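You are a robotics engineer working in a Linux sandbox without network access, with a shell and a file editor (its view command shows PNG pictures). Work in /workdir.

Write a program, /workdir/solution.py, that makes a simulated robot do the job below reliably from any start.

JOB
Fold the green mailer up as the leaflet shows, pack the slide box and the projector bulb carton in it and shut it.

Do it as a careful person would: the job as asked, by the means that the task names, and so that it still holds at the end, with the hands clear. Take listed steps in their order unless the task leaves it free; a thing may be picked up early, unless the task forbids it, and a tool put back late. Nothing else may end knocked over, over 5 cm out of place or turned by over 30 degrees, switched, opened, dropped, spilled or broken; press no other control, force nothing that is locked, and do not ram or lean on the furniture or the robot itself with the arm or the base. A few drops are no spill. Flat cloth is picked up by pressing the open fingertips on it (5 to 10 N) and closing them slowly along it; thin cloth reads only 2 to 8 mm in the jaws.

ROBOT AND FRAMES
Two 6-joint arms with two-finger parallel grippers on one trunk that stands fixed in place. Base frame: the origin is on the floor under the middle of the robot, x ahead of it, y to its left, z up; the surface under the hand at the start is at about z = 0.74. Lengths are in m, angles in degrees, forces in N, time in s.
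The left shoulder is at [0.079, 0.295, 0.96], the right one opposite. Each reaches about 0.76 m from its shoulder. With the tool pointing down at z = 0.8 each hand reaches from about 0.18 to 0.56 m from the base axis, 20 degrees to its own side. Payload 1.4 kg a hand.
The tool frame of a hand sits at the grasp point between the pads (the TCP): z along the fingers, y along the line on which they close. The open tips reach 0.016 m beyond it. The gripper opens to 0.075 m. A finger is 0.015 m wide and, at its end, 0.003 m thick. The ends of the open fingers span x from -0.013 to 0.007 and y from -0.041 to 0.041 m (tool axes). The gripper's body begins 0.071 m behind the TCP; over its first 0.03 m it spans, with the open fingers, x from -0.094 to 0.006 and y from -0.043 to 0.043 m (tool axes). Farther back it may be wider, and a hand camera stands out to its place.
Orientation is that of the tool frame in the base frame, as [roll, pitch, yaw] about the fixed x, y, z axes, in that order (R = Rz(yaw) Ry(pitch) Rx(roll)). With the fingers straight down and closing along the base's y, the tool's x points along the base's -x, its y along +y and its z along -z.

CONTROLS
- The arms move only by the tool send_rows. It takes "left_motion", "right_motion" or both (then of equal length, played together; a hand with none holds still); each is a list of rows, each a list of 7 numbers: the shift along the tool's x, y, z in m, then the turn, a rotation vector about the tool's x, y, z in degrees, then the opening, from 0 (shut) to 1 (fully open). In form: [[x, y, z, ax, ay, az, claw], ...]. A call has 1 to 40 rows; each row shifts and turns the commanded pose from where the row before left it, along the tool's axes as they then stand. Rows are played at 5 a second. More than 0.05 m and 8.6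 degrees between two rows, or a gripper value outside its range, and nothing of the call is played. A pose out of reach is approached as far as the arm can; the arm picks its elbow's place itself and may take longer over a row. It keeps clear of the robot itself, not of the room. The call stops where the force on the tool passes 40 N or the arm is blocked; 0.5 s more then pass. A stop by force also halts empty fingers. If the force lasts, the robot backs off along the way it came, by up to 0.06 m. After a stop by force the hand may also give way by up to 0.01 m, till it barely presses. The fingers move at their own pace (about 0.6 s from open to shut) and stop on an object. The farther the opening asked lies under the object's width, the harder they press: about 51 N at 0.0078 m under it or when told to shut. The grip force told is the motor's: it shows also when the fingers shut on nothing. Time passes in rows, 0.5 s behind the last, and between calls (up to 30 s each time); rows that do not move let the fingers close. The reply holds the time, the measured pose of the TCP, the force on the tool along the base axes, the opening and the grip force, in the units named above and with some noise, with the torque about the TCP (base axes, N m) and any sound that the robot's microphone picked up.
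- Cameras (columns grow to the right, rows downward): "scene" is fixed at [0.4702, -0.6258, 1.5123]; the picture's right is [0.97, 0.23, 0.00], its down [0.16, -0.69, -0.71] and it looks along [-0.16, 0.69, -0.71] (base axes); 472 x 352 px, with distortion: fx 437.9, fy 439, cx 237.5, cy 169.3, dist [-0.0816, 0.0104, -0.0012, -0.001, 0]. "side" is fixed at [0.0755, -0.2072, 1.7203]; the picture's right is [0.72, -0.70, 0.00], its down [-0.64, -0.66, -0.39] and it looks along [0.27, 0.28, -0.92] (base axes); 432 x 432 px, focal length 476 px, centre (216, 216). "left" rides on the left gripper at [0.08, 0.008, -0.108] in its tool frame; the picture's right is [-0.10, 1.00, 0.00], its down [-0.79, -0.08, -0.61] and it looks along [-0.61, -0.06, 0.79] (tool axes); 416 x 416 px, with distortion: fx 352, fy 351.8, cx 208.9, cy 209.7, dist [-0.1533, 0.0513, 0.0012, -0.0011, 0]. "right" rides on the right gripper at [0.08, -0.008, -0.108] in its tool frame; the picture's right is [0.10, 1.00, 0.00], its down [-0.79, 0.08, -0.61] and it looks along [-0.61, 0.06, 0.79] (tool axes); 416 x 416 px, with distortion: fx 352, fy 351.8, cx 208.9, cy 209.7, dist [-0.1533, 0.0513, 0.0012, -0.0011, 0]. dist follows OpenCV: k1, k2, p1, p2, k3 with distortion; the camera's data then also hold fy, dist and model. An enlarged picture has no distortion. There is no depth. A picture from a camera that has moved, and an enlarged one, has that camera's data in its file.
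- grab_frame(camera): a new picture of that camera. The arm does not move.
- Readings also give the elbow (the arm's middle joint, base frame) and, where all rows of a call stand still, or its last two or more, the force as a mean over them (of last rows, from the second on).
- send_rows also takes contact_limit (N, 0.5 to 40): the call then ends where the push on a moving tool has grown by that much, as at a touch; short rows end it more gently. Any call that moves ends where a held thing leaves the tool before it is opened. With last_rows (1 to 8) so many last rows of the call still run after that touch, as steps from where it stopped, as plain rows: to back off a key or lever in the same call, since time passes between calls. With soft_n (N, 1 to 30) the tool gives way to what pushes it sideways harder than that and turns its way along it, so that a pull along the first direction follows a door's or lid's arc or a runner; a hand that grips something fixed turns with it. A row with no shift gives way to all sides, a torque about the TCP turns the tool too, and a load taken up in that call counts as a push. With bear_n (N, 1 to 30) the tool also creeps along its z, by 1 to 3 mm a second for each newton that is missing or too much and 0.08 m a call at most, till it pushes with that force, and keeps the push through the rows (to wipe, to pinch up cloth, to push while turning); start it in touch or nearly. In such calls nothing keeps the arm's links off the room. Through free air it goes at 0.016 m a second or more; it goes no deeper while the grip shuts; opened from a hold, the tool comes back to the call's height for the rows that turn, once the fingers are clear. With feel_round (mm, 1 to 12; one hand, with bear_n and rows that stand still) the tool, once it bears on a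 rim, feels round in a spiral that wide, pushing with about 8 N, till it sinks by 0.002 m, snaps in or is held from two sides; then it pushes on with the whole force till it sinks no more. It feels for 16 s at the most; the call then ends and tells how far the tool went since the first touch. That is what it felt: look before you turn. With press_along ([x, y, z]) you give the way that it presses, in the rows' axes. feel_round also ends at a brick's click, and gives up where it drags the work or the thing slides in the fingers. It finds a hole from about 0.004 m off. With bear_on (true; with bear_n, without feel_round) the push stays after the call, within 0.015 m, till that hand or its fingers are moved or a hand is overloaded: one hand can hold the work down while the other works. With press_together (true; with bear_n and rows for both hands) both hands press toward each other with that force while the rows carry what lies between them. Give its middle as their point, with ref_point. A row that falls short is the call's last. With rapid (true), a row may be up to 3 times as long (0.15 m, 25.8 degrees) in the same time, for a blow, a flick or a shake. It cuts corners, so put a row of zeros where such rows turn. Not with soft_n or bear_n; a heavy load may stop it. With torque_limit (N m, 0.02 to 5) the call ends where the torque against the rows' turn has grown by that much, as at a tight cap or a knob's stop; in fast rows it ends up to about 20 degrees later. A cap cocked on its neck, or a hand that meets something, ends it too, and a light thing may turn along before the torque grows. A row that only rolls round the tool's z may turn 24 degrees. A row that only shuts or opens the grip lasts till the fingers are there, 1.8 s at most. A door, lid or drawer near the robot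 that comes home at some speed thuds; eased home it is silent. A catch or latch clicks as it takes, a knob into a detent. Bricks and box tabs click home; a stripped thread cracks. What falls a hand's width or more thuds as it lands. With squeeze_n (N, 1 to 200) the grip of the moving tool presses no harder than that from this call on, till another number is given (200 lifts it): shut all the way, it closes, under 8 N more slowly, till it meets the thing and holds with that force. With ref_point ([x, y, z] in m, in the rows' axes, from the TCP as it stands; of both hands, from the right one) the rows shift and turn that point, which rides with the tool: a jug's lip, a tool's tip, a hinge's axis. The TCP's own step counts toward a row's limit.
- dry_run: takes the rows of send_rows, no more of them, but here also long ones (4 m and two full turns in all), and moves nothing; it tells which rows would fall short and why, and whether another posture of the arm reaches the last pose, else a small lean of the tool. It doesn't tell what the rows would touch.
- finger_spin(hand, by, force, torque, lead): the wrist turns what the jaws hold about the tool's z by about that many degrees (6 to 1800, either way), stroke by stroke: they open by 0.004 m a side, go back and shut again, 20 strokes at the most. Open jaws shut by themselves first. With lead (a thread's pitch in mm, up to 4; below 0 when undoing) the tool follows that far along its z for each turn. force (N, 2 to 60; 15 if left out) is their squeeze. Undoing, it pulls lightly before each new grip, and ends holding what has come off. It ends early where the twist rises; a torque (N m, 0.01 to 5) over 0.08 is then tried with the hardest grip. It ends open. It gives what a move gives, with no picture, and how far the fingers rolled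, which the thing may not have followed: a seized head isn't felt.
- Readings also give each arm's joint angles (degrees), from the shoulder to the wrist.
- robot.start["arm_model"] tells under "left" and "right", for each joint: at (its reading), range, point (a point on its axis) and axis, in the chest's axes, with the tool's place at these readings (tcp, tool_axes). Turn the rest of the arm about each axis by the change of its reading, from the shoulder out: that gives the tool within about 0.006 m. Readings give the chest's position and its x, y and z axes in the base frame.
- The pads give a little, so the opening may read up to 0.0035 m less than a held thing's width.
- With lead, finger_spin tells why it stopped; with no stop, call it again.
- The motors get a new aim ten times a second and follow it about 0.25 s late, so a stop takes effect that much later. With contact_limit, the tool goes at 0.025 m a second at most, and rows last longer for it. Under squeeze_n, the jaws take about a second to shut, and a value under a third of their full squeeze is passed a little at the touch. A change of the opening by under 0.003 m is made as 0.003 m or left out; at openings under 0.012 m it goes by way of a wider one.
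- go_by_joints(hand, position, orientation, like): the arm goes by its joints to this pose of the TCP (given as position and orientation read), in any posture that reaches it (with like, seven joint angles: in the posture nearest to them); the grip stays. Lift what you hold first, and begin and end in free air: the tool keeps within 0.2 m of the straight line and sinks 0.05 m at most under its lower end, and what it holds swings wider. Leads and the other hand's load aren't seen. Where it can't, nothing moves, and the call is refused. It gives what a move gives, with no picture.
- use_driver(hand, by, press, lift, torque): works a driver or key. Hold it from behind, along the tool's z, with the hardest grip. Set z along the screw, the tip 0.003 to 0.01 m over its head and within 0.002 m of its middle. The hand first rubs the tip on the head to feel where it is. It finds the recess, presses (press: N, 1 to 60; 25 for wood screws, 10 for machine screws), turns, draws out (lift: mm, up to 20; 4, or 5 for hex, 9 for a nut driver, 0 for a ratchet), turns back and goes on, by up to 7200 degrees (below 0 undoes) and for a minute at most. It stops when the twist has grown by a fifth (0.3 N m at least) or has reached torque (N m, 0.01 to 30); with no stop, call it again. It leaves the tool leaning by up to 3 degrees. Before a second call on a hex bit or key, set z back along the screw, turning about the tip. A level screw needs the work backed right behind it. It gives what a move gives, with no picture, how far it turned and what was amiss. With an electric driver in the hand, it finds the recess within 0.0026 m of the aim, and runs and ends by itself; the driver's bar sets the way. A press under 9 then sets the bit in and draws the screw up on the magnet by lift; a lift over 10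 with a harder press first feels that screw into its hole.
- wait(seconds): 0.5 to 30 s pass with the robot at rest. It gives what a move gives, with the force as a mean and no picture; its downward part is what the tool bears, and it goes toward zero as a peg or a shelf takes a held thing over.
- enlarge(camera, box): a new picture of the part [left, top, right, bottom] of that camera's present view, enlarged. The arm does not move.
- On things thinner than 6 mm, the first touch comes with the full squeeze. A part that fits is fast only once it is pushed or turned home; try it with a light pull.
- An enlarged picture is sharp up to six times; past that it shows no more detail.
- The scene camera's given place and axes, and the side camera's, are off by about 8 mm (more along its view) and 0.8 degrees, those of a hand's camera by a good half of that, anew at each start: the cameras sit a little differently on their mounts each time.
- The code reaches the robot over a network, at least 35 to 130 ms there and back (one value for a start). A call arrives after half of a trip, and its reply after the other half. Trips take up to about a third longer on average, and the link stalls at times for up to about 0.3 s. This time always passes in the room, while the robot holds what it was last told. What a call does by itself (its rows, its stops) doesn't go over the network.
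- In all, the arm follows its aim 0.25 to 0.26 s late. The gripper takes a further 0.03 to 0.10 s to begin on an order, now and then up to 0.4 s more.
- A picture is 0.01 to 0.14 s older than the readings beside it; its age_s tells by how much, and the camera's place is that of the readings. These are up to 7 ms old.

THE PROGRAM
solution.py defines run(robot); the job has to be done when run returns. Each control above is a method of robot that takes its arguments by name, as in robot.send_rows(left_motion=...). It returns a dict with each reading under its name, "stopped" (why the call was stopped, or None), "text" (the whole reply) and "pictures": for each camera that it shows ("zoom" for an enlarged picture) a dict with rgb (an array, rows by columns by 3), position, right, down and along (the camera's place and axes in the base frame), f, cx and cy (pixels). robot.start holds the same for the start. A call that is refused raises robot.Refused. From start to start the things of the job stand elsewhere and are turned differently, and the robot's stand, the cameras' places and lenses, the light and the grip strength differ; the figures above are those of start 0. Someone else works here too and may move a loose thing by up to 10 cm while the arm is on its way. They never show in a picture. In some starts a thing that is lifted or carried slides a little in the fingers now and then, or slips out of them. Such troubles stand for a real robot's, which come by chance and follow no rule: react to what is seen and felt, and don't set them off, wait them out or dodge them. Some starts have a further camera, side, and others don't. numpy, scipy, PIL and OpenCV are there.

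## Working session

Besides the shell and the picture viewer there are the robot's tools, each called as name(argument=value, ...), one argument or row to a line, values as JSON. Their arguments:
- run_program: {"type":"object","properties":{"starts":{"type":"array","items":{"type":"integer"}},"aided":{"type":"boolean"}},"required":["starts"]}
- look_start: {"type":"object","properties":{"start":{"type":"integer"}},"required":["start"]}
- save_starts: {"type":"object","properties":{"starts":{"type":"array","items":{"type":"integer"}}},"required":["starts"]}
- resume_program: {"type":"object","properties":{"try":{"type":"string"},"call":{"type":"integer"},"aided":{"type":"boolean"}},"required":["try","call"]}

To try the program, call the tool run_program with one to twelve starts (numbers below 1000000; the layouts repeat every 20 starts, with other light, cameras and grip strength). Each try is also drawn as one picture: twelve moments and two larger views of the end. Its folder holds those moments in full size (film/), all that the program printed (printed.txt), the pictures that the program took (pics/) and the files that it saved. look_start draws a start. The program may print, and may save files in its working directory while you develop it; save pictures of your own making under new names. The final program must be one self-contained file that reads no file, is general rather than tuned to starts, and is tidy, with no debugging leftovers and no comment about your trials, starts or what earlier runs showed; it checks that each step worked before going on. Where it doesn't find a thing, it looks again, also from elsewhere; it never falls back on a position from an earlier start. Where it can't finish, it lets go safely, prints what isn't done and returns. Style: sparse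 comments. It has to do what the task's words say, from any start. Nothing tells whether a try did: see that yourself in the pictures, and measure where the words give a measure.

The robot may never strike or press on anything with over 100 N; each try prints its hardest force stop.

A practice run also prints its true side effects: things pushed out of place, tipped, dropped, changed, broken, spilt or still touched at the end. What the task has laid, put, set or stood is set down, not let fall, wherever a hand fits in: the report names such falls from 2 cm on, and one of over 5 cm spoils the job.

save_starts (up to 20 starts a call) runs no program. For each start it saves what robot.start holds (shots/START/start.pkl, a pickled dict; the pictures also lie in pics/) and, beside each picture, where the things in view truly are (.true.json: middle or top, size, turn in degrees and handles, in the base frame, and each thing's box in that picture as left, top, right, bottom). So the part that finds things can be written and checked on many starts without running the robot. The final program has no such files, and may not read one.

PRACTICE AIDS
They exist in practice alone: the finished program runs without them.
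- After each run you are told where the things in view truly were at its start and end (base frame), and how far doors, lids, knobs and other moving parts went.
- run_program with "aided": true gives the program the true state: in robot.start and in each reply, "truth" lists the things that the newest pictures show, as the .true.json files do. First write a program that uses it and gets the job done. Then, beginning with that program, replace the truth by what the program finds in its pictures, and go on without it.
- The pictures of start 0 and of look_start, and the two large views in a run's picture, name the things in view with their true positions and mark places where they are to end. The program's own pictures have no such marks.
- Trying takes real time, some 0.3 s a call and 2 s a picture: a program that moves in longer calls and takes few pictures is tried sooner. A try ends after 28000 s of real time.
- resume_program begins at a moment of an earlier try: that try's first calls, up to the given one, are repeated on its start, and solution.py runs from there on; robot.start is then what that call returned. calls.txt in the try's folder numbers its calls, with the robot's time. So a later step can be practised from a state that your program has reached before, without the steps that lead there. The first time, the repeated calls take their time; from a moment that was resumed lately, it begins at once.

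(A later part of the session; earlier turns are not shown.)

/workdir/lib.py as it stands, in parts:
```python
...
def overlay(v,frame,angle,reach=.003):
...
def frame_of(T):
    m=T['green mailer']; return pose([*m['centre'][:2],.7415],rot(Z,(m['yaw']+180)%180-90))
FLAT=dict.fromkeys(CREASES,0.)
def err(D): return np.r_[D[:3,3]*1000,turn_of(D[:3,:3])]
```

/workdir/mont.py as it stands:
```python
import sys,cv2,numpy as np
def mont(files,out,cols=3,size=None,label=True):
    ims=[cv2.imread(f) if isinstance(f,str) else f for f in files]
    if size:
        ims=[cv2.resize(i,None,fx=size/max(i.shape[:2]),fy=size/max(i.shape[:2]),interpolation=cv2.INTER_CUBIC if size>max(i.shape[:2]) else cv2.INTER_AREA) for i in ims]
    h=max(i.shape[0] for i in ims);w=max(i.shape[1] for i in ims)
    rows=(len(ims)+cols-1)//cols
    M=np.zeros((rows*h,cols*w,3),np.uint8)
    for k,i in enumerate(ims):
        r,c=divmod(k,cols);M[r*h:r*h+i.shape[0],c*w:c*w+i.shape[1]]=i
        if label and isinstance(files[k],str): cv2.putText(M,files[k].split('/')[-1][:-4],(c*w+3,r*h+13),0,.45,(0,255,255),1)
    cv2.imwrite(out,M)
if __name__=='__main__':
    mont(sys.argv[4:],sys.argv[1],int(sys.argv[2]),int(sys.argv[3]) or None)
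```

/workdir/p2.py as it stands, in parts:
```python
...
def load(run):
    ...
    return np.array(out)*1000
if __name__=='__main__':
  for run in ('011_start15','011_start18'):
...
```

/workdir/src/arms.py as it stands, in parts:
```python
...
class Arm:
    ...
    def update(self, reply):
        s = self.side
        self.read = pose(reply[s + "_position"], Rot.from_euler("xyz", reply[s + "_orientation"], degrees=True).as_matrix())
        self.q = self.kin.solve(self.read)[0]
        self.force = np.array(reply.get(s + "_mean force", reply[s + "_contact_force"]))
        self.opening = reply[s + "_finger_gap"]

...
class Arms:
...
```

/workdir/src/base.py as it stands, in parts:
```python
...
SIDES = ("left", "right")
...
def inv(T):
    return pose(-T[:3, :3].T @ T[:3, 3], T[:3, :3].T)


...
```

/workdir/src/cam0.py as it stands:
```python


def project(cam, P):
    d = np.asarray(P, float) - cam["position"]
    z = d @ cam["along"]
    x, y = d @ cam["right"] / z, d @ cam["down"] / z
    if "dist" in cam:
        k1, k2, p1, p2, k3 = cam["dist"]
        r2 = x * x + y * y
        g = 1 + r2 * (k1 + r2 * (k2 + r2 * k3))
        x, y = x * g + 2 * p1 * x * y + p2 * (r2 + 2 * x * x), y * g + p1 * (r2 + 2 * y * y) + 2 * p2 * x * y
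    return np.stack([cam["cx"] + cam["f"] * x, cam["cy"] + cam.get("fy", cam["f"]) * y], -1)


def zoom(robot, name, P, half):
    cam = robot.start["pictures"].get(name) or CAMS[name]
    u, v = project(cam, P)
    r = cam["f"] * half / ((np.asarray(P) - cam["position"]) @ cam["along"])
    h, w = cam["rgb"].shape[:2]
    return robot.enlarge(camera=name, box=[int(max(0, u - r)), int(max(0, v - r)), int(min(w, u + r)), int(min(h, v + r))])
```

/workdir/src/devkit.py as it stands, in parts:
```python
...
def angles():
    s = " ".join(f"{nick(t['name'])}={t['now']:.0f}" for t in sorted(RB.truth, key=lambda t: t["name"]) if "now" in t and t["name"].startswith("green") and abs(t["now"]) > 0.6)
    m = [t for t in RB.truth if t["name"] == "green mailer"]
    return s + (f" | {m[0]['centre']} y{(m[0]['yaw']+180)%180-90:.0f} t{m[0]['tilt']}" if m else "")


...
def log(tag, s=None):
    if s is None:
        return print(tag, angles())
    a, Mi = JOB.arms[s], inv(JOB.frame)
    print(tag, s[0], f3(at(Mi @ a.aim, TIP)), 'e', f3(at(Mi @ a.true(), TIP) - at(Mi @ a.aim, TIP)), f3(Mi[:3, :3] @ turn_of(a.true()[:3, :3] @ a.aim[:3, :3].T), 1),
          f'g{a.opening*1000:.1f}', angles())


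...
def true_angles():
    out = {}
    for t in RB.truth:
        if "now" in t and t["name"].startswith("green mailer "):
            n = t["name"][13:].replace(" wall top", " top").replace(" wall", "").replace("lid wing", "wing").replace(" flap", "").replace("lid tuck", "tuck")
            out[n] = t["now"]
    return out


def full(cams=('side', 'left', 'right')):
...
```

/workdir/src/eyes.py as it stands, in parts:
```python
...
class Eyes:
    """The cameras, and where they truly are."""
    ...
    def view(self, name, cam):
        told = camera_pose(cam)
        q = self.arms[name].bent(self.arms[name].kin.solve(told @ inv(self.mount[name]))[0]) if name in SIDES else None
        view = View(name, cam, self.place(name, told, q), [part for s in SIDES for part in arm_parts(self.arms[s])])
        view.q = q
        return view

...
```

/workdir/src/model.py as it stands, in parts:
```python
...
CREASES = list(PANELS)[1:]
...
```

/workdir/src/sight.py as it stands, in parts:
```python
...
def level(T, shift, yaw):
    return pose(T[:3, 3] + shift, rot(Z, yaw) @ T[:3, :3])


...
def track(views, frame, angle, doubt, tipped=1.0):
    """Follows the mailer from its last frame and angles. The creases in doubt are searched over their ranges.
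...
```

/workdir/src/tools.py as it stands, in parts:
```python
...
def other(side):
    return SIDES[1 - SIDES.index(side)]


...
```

```bash
cd /workdir; cat > p8.py <<'E'
from lib import *
class R: pass
st=pickle.load(open('runs/011_start18/log.pkl','rb'))[-1]; r=R(); r.start=st
arms=Arms(r); E=Eyes(r,arms); cal,E.slip,E.mount,GAUGE=pickle.load(open('v/cal_18.pkl','rb'))
for s in SIDES: arms[s].offset,arms[s].stand=cal[s]
def tangles(T):
    return {t["name"][13:].replace(" wall top", " top").replace(" wall", "").replace("lid wing", "wing").replace(" flap", "").replace("lid tuck", "tuck"):t['now'] for t in T if 'now' in t and t['name'].startswith('green mailer ')}
def state(f):
    P,T,A=pickle.load(open(f,'rb'))
    for s in SIDES: arms[s].read,arms[s].q,arms[s].push,_,arms[s].opening=A[s]; arms[s].push=np.r_[arms[s].push,0,0,0][:6]
    V=[E.view('scene' if n=='zoom' else n,c) for n,c in P.items()]
    m=[t for t in T if t['name']=='green mailer']
    return V,(GAUGE@frame_of({'green mailer':m[0]}) if m else None),tangles(T),m
if __name__=='__main__':
  rng=np.random.default_rng(0); ims=[]
  for run in sys.argv[2:]:
    fs=sorted(glob.glob(f'runs/{run}_start18/view_*.pkl')); known={}
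    for f in fs[::-1]: known.update(tangles(pickle.load(open(f,'rb'))[1]))
    for f in fs:
        V,M,A,m=state(f)
        if M is None: continue
        changed=[c for c in A if abs(A[c]-known[c])>4]; known.update(A); full={**FLAT,**known}
        for c in CREASES:
            if c not in known and ' ' in c: full[c]=known.get(other(c.split()[0])+c[c.index(' '):],0)
        V=[v for v in V if sys.argv[1]=='all' or v.name[:2] in sys.argv[1].split(',')]
        F0=level(M,np.r_[rng.normal(0,.006,2),0],rng.normal(0,2)); A0={c:a+(rng.normal(0,25) if c in changed else rng.normal(0,1)) for c,a in full.items()}
        t=time.time(); F,B,sg,sh=track(V,F0,A0,{c:(0,176) for c in changed})
        print(f[5:8],f[-7:-4],err(inv(M)@F)[[0,1,2,5]].round(1),f"t{m[0]['tilt']}",np.round(sh,1),' '.join(f"{c}:{A[c]:.0f}>{B[c]:.0f}±{sg[6+CREASES.index(c)]:.0f}" for c in A if c in changed or abs(A[c]-B[c])>4),f'{time.time()-t:.1f}s')
        if any(abs(A[c]-B[c])>10 for c in A) and len(ims)<12: ims+=[overlay(v,F,B) for v in V]
  if ims: mont(ims,'v/a.png',4,480)
E
for r in runs/*_start18; do n=$(ls $r/view_* 2>/dev/null | wc -l); [ $n -gt 0 ] && echo -n "${r:5:3}:$n "; done; echo; python3 p8.py all 064 099 101 104 106
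```

```text
050:5 051:4 052:9 053:11 054:2 055:3 056:4 057:2 059:5 060:5 061:5 062:4 063:6 064:6 065:5 071:5 072:1 073:2 074:1 075:1 076:2 078:2 079:2 080:2 081:2 082:2 083:1 084:3 085:3 086:1 087:1 090:1 092:3 093:1 094:3 095:1 096:7 097:4 098:2 099:15 100:7 101:7 102:3 103:1 104:10 105:3 106:4 107:8 109:10 110:9 111:18 112:19 113:10 114:11 116:6 
064 133 [ 0.7  0.7 -0.4  0.5] t0 [0.7 0.7 0.  0.7]  0.1s
064 143 [ 0.2  0.8 -0.1  0.4] t0 [0.8 0.9 0.  0.8]  0.1s
064 153 [0.3 1.3 0.1 0.2] t0 [0.8 0.9 0.  0.9] front:69>70±0 left front ear:98>97±1 3.2s
064 165 [ 0.5 -1.   0.7  0.2] t0 [0.9 0.6 0.9 0.9]  0.1s
064 175 [ 1.2 -1.5  0.9  0.3] t0 [0.9 0.6 0.9 0.9] right back ear:93>93±1 1.8s
064 185 [ 1.  -1.1  0.9  0.3] t0 [0.8 0.6 0.9 0.9] right front ear:97>97±1 1.9s
099 194 [ 0.6 -0.5  0.9  0. ] t0 [0.9 0.8 0.9 0.9]  0.1s
099 202 [-1.1  0.6  0.4 -0. ] t0 [0.8 0.6 0.8 0.8] back:82>79±0 2.0s
099 209 [-2.2 -2.7  7.1 -0.1] t9 [0.6 0.6 0.1 0.7] front:80>81±1 2.0s
099 215 [-1.5 -0.5  2.   0.4] t0 [0.9 0.7 0.7 0.7] front:89>89±1 2.1s
099 220 [-1.1 -0.9 -0.4  0.3] t0 [0.8 0.6 0.9 0.7] right inner:-2>-2±2 right outer:87>87±1 3.7s
099 238 [-0.7 -0.6  1.6  0. ] t0 [0.8 0.7 0.9 0.7] right top:67>69±7 right inner:14>12±7 3.5s
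099 262 [-0.9 -0.5  0.5 -0.3] t0 [0.9 0.7 0.7 0.8] right inner:112>28±12 right front ear:90>176±12 front:85>84±1 lid:-1>3±1 5.1s
099 271 [-1.7 -0.3  1.2 -0.3] t0 [0.8 0.6 0.6 0.8] right inner:107>24±12 lid:-1>5±1 1.9s
099 294 [-0.1  0.2 -0.2 -0.5] t0 [0.7 0.8 0.8 0.9] right top:45>60±4 right inner:65>51±4 right outer:52>50±0 6.7s
099 302 [ 0.7  0.1 -0.6 -0.3] t0 [0.8 0.8 0.6 0.9]  0.1s
099 308 [1.6 0.4 6.8 0.5] t9 [0.8 0.2 0.7 0.7] front:80>80±0 2.1s
099 314 [ 0.  -0.2  0.1  0. ] t0 [0.8 0.7 0.5 0.9] front:90>90±0 left outer:6>5±1 3.9s
099 319 [-0.9 -1.2 -0.9  0.3] t0 [0.8 0.7 0.6 0.8] left inner:-5>-4±3 left outer:90>91±1 left back ear:97>92±2 3.4s
099 337 [-0.  -2.  -0.6  0.1] t0 [0.8 0.8 0.4 0.7] left top:49>43±7 left inner:7>14±7 left front ear:115>88±12 5.0s
099 361 [-1.  -0.2  0.4 -0.2] t0 [0.8 0.7 0.8 0.7] front:83>85±1 left inner:48>52±7 left front ear:95>77±5 left top:55>52±7 left outer:62>62±1 left back ear:88>76±11 10.2s
101 209 [-1.6 -0.1  7.3 -0.2] t6 [0.8 0.7 0.5 0.9]  0.1s
101 215 [-0.6 -0.6  2.1  0.4] t0 [0.8 0.6 0.6 0.8] left outer:1>2±1 right outer:6>4±1 lid:-1>4±1 4.1s
101 220 [-1.7  0.5  0.2 -0.2] t0 [0.8 0.6 0.7 0.8] right outer:79>79±0 1.9s
101 236 [-0.5  0.4  0.5  0.1] t0 [0.8 0.6 0.7 0.8] right inner:13>60±12 right top:69>80±12 right outer:90>91±0 lid:-1>4±1 5.4s
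101 247 [ 0.2  2.   0.5 -0.1] t0 [0.7 0.8 0.8 0.8] right inner:17>11±6 right top:78>85±5 front:85>86±0 lid:-1>4±1 5.4s
101 264 [-0.5 -1.9  0.5  0.3] t0 [0.7 0.7 0.7 0.6] right inner:109>114±8 right front ear:90>88±12 right top:71>77±7 right back ear:90>108±12 lid:-1>4±1 7.0s
101 273 [-2.2 -1.1  1.4 -0.1] t0 [0.6 0.6 0.6 0.7] back:88>87±1 1.8s
104 273 [-2.4 -1.1  1.1  0.2] t0 [0.7 0.6 0.7 0.9]  0.1s
104 294 [-0.3  0.5 -0.3  0. ] t0 [0.8 0.8 0.5 0.8] right top:94>84±8 right inner:85>109±8 4.6s
104 302 [ 0.4  1.1  0.2 -0.7] t0 [0.7 0.8 0.6 0.9]  0.1s
104 308 [ 0.2  2.   6.8 -0.7] t6 [0.8 0.7 0.7 0.8]  0.1s
104 314 [-0.   2.2  0.7 -0.1] t0 [0.6 0.4 0.7 0.7] left inner:5>98±8 left top:6>63±9 left outer:9>8±1 6.0s
104 319 [-1.3  0.6  1.2 -0.1] t0 [0.6 0.8 0.7 0.8] left outer:84>84±1 1.8s
104 335 [-0.4 -0.6  1.2 -0.2] t0 [0.6 0.8 0.8 0.9] left inner:12>19±8 left top:72>67±7 left outer:90>91±1 5.4s
104 346 [ 0.7 -1.   0.3  0.2] t0 [0.7 0.9 0.8 0.8] left top:86>86±2 1.6s
104 363 [-1.4  0.8  0.4 -0.3] t0 [0.6 0.7 0.8 0.8] left inner:83>105±2 left front ear:91>88±6 left back ear:91>114±4 4.5s
104 385 [-0.3  0.2 -0.8  0.4] t0 [0.8 0.7 0.7 0.7] left inner:48>55±8 left top:56>48±7 left outer:51>52±1 front:88>84±1 6.0s
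106 346 [ 0.8 -1.4  0.2  0.2] t0 [0.7 0.9 0.7 0.7]  0.1s
106 368 [-0.8  0.2  0.2  0.2] t0 [0.7 0.7 0.7 0.8] left inner:99>-1±12 left front ear:90>78±2 left outer:90>84±1 left top:81>19±10 4.6s
106 374 [ 0.  -0.5 -0.4 -0.2] t0 [0.7 0.7 0.7 0.8] left outer:90>83±0 left back ear:90>88±12 2.3s
106 383 [-0.2 -0.3 -0.7 -0.3] t0 [0.8 0.8 0.8 0.8] left top:95>65±8 left inner:84>107±10 4.7s
```

```bash
cd /workdir && ls && wc -l src/*.py && cat b.sh
```

```text
b.sh
cal1.py
cal2.py
cal3.py
clr.py
col.py
d1.py
d10.py
d11.py
d12.py
d13.py
d14.py
d15.py
d2.py
d3.py
d4.py
d5.py
d6.py
d7.py
d8.py
d9.py
dev.py
dry1.py
dry2.py
dry3.py
dry4.py
exp.py
exp_roll.py
fr1.py
fr2.py
g1.py
lay.py
lib.py
mont.py
opt.py
p1.py
p2.py
p3.py
p4.py
p5.py
p6.py
p7.py
p8.py
pics
plot.py
pre.py
runs
shots
show.sh
solution.py
src
start0
t1.py
v
   23 src/aid.py
  143 src/arms.py
  103 src/base.py
   20 src/cam0.py
   72 src/ctl0.py
  124 src/devkit.py
   80 src/eyes.py
  606 src/job.py
  155 src/job_old1.py
   45 src/model.py
   56 src/room.py
  220 src/sight.py
   27 src/tools.py
 1674 total
cat src/base.py src/model.py src/arms.py src/tools.py src/room.py src/cam0.py src/devkit.py src/job.py exp.py > solution.py
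```

```bash
cd /workdir && cat src/base.py src/model.py src/arms.py
```

```text
import re
import time

import cv2
import numpy as np
from scipy.linalg import block_diag
from scipy.optimize import least_squares
from scipy.spatial.transform import Rotation as Rot

X, Y, Z = np.eye(3)
SIDES = ("left", "right")


def unit(v):
    v = np.asarray(v, float)
    return v / np.sqrt(v @ v)


def rot(axis, deg):
    x, y, z = unit(axis)
    K, a = np.array([[0, -z, y], [z, 0, -x], [-y, x, 0]]), np.radians(deg)
    return np.eye(3) + np.sin(a) * K + (1 - np.cos(a)) * K @ K


def pose(p=(0, 0, 0), R=np.eye(3)):
    T = np.eye(4)
    T[:3, :3], T[:3, 3] = R, p
    return T


def inv(T):
    return pose(-T[:3, :3].T @ T[:3, 3], T[:3, :3].T)


def at(T, p):
    return np.asarray(p, float) @ T[:3, :3].T + T[:3, 3]


def about(point, axis, deg):
    R = rot(axis, deg)
    return pose(point - R @ np.asarray(point, float), R)


def turn_of(R):
    return Rot.from_matrix(R).as_rotvec(degrees=True)


def axes(z, y):
    """Tool orientation with the fingers along z, closing as nearly along y as they can."""
    z = unit(z)
    x = unit(np.cross(y, z))
    return np.column_stack([x, np.cross(z, x), z])


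def blend(A, B, s):
    R = A[:3, :3] @ Rot.from_rotvec(s * turn_of(A[:3, :3].T @ B[:3, :3]), degrees=True).as_matrix()
    return pose(A[:3, 3] + s * (B[:3, 3] - A[:3, 3]), R)


def swing(a, b, axis):
    """The angle about axis that takes a toward b."""
    return np.degrees(np.arctan2(np.cross(a, b) @ axis, a @ b - (a @ axis) * (b @ axis)))


class Kin:
    """One arm's kinematics in the base frame."""

    def __init__(self, model, chest):
        use = [0, 1, 3, 4, 5, 6]
        self.q0 = np.array(model["at"])[use]
        self.lo, self.hi = np.array(model["range"])[use].T
        self.point = p = np.array(model["point"])[use] + chest
        self.axis = a = np.array([unit(model["axis"][i]) for i in use])
        self.tool = pose(np.add(model["tcp"], chest), Rot.from_matrix(np.array(model["tool_axes"]).T).as_matrix())
        self.wrist = p[5] + (p[4] - p[5]) @ a[5] * a[5]

    def chain(self, q):
        """The tool's pose, and each joint's place and axis."""
        R, t, points, spins = np.eye(3), np.zeros(3), [], []
        for a, p, d in zip(self.axis, self.point, q - self.q0):
            points.append(R @ p + t)
            spins.append(R @ a)
            J = rot(a, d)
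            R, t = R @ J, t + R @ (p - J @ p)
        return pose(t, R) @ self.tool, np.array(points), np.array(spins)

    def solve(self, T):
        """Joint angles for the pose T, and the degrees to spare at the tightest joint (below 0: out of reach)."""
        p, a, w = self.point, self.axis, self.wrist
        D = T @ inv(self.tool)
        pan = swing(w - p[0], at(D, w) - p[0], a[0])
        D = about(p[0], a[0], -pan) @ D
        roll = D[:3, :3] @ a[5]
        bend = np.degrees(np.arccos(np.clip(roll @ a[1], -1, 1)) - np.arccos(a[5] @ a[1])) * np.sign(np.cross(a[1], a[5]) @ a[4])
        pitch = swing(rot(a[4], bend) @ a[5], roll, a[1])
        spin = swing(a[4], (rot(a[1], pitch) @ rot(a[4], bend)).T @ D[:3, :3] @ a[4], a[5])
        upper, fore = p[2] - p[1], p[3] - p[2]
        span = at(D, w) - rot(a[1], pitch) @ (w - p[3]) - p[1]
        cosine = (span @ span - upper @ upper - fore @ fore) / (2 * np.linalg.norm(upper) * np.linalg.norm(fore))
        elbow = np.degrees(np.arccos(np.clip(cosine, -1, 1))) - swing(upper, fore, a[1])
        lift = swing(upper + rot(a[1], elbow) @ fore, span, a[1])
        q = (self.q0 + [pan, lift, elbow, pitch - lift - elbow, bend, spin] + 180) % 360 - 180
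        return q, min((q - self.lo).min(), (self.hi - q).min(), 200 * (0.99 - cosine))


def mm(*v):
    return np.array(v, float) / 1000


HALF = 0.0015


def blank():
    """The mailer's panels as name: (parent, hinge point, hinge axis, outline). Its x points to the lid, its y to the left."""
    def both(*half):
        return mm(*half, *[(u, -v) for u, v in half[::-1]])

    panels = {
        "base": (None, None, None, both((-51.7, 83.3), (51.7, 83.3))),
        "front": ("base", mm(-51.7, 0, 0), Y, both((-106.3, 0.1), (-109.2, 7.1), (-116.3, 10), (-116.3, 80), (-51.7, 80))),
        "back": ("base", mm(51.7, 0, 0), -Y, both((51.7, 80), (116.7, 80))),
        "lid": ("back", mm(116.7, 0, 0), -Y, both((116.7, 72), (216.5, 72))),
        "tuck": ("lid", mm(216.5, 0, 0), -Y, both((216.5, 67.5), (254.6, 67.5), (264.6, 64.8), (271.9, 57.5), (274.6, 47.5))),
    }
    ear = [(54.8, 80), (54.8, 123.6), (58.5, 127.2), (98.7, 127.2), (113, 101.7), (113.5, 80)]
    wing = [(119.5, 72), (122, 84.3), (126.8, 96.5), (134, 106.6), (145.4, 116.7), (161.6, 128), (190, 128), (208.5, 72)]
    for side, s in (("left", 1), ("right", -1)):
        for name, parent, hinge, outline in (
                ("front ear", "front", 80, [(-u, v) for u, v in ear]),
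                ("back ear", "back", 80, ear),
                ("wing", "lid", 72, wing),
                ("outer", "base", 83.3, [(-53, 83.3), (-53, 148.3), (53, 148.3), (53, 83.3)]),
                ("top", side + " outer", 148.3, [(-48.8, 148.3), (-48.7, 155.3), (48.7, 155.3), (48.8, 148.3)]),
                ("inner", side + " top", 155.3, [(-48.7, 155.3), (-46, 218.3), (46, 218.3), (48.7, 155.3)])):
            panels[side + " " + name] = (parent, mm(0, s * hinge, 0), s * X, mm(*outline) * [1, s])
    return panels


PANELS = blank()
CREASES = list(PANELS)[1:]


def panel_poses(frame, angle):
    out = {"base": frame}
    for name in CREASES:
        parent, point, axis, _ = PANELS[name]
        out[name] = out[parent] @ about(point, axis, angle[name]) if angle.get(name) else out[parent]
    return out


STIFF = np.array([80.0, 80, 80, 10, 10, 10])
FLEX = np.array([0, 0.01, 0.16, 0.33, 0, 0])
SLACK = np.array([0.13, 0.36, 0.16, 0.2, 0.23, 0.17])
FULL = 0.075
TIP = mm(0, 0, 16)


class Trouble(Exception):
    pass


class Arm:
    """One arm: turns true poses into commands, and readings into true poses."""

    def __init__(self, side, start):
        self.side = side
        self.kin = Kin(start["arm_model"][side], np.array(start["chest position"]))
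        self.offset, self.stand = np.zeros(6), np.eye(4)
        self.update(start)
        self.gap, self.cmd, self.adrift = self.opening, self.read, False
        self.resync()

    def resync(self):
        self.push, self.way = np.zeros((2, 6))
        self.aim = self.true()
        self.aim_q = self.solve(self.aim)[0]

    def update(self, reply):
        s = self.side
        self.read = pose(reply[s + "_position"], Rot.from_euler("xyz", reply[s + "_orientation"], degrees=True).as_matrix())
        self.q = self.kin.solve(self.read)[0]
        self.force = np.array(reply.get(s + "_mean force", reply[s + "_contact_force"]))
        self.opening = reply[s + "_finger_gap"]

    def torques(self, q, push):
        """Joint torques from the arm's weight, and from a push: a force and a torque at the TCP."""
        F, p, a = self.kin.chain(q)
        centres = np.array([p[0], (p[1] + p[2]) / 2, (p[2] + p[3]) / 2, p[4], p[5], at(F, [-0.04, 0, -0.08])])
        weights = 9.81 * np.array([0, 1.2, 1.0, 0.5, 0.4, 0.7])
        moment = np.cumsum((weights[:, None] * centres)[::-1], 0)[::-1] - np.cumsum(weights[::-1])[::-1, None] * p
        return (a * np.cross(moment, -Z)).sum(1), np.cross(a, F[:3, 3] - p) @ push[:3] + a @ push[3:]

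    def bent(self, q):
        return q + FLEX * np.subtract(*self.torques(q, self.push))

    def true_q(self):
        return self.bent(self.q) + self.offset

    def true(self):
        return self.stand @ self.kin.chain(self.true_q())[0]

    def solve(self, T):
        return self.kin.solve(inv(self.stand) @ T)

    def order(self, T, gap, push, tip):
        """The command that takes the tool to the true pose T, where it pushes with that force. At the end of its reach it leans about its tip."""
        for leaned in range(16):
            q, spare = self.solve(T)
            way = np.clip(self.way + (q - self.aim_q) / 0.08, -1, 1)
            weight, load = self.torques(q, push)
            cmd = self.kin.chain(q - self.offset - FLEX * (weight - load) + np.degrees(load / STIFF) + SLACK * way)[0]
            if spare > -3 and self.kin.solve(cmd)[1] > 1.5:
                break
            T = about(at(T, tip), np.cross(T[:3, 2], (at(T, -10 * TIP) - self.kin.point[0]) * [1, 1, 0]), 1) @ T
        else:
            raise Trouble(f"the {self.side} hand cannot reach {T[:3, 3].round(3)} ({q.round()})")
        if leaned: print(f'~{leaned}', end=' ')
        self.aim, self.aim_q, self.way, self.gap, self.push = T, q, way, gap, push
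        return cmd, float(np.clip(gap / FULL, 0, 1))

    def relative(self, orders):
        rows = []
        for cmd, claw in orders:
            D, self.cmd = inv(self.cmd) @ cmd, cmd
            rows.append([*map(float, D[:3, 3]), *map(float, turn_of(D[:3, :3])), claw])
        return rows


class Goal:
    """A tool pose, an opening and a push; what is None stays. The tool's point tip goes there in a line, and bears the push."""

    def __init__(self, T=None, gap=None, push=None, tip=TIP, twist=0.0):
        self.T, self.gap, self.push, self.tip, self.twist = T, gap, push, tip, twist


class Arms:
    def __init__(self, robot):
        self.robot, self.now, self.clicks = robot, robot.start, 0
        self.arm = {s: Arm(s, robot.start) for s in SIDES}

    def __getitem__(self, side):
        return self.arm[side]

    def take(self, reply):
        self.now = reply
        self.clicks += "click" in reply["text"]
        for a in self.arm.values():
            a.update(reply)

    def wait(self, seconds):
        self.take(self.robot.wait(seconds=seconds))

    def go(self, paths, step=0.03, turn=7.5, rest=0, **options):
        """Moves the hands through their lists of goals, in step with each other."""
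        paths = {s: p if isinstance(p, list) else [p] for s, p in paths.items()}
        rows = {s: [] for s in paths}
        for k in range(max(map(len, paths.values()))):
            legs, n = {}, 1
            for s, path in paths.items():
                a, g = self[s], path[k] if k < len(path) else Goal()
                A, B = a.aim @ pose(g.tip), (a.aim if g.T is None else g.T) @ pose(g.tip)
                push = a.push if g.push is None else np.r_[g.push, np.cross(B[:3, :3] @ g.tip, g.push) + g.twist * Z]
                legs[s] = (A, B, g.tip, np.r_[a.gap, a.push], np.r_[a.gap if g.gap is None else g.gap, push])
                n = max(n, np.linalg.norm(B[:3, 3] - A[:3, 3]) / step, np.linalg.norm(turn_of(A[:3, :3].T @ B[:3, :3])) / turn,
                        np.linalg.norm(push - a.push) / 5)
            for f in np.linspace(0, 1, int(np.ceil(n - 1e-6)) + 1)[1:]:
                for s, (A, B, tip, old, new) in legs.items():
                    mix = old + f * (new - old)
                    rows[s].append(self[s].order(blend(A, B, f) @ pose(-tip), mix[0], mix[1:], tip))
        self.play({s: r + r[-1:] * rest for s, r in rows.items()}, **options)

    def play(self, orders, carrying=False, **options):
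        """Sends the commands. Card that slips from between the fingers ends a call, which then goes on unless something is carried."""
        done = 0
        while done < len(next(iter(orders.values()))):
            rows = {s + "_motion": self[s].relative(o[done:done + 40]) for s, o in orders.items()}
            long = any(np.linalg.norm(r[:3]) > 0.049 or np.linalg.norm(r[3:6]) > 8.5 for rs in rows.values() for r in rs)
            self.take(self.robot.send_rows(**rows, **options, **({"rapid": True} if long else {})))
            why = self.now["stopped"] or next((line for line in self.now["text"].split("\n") if "short" in line), None)
            if not why:
                done += 40
                continue
            print('STOP', why)
            row = re.search(r"row (\d+)", why)
            done += int(row[1]) if row else 40
            for s in orders:
                self[s].cmd, self[s].adrift = self[s].read, True
            if carrying or "held thing" not in why:
                for s in orders:
                    self[s].resync()
                raise Trouble(f"a move ended early: {why}")
```

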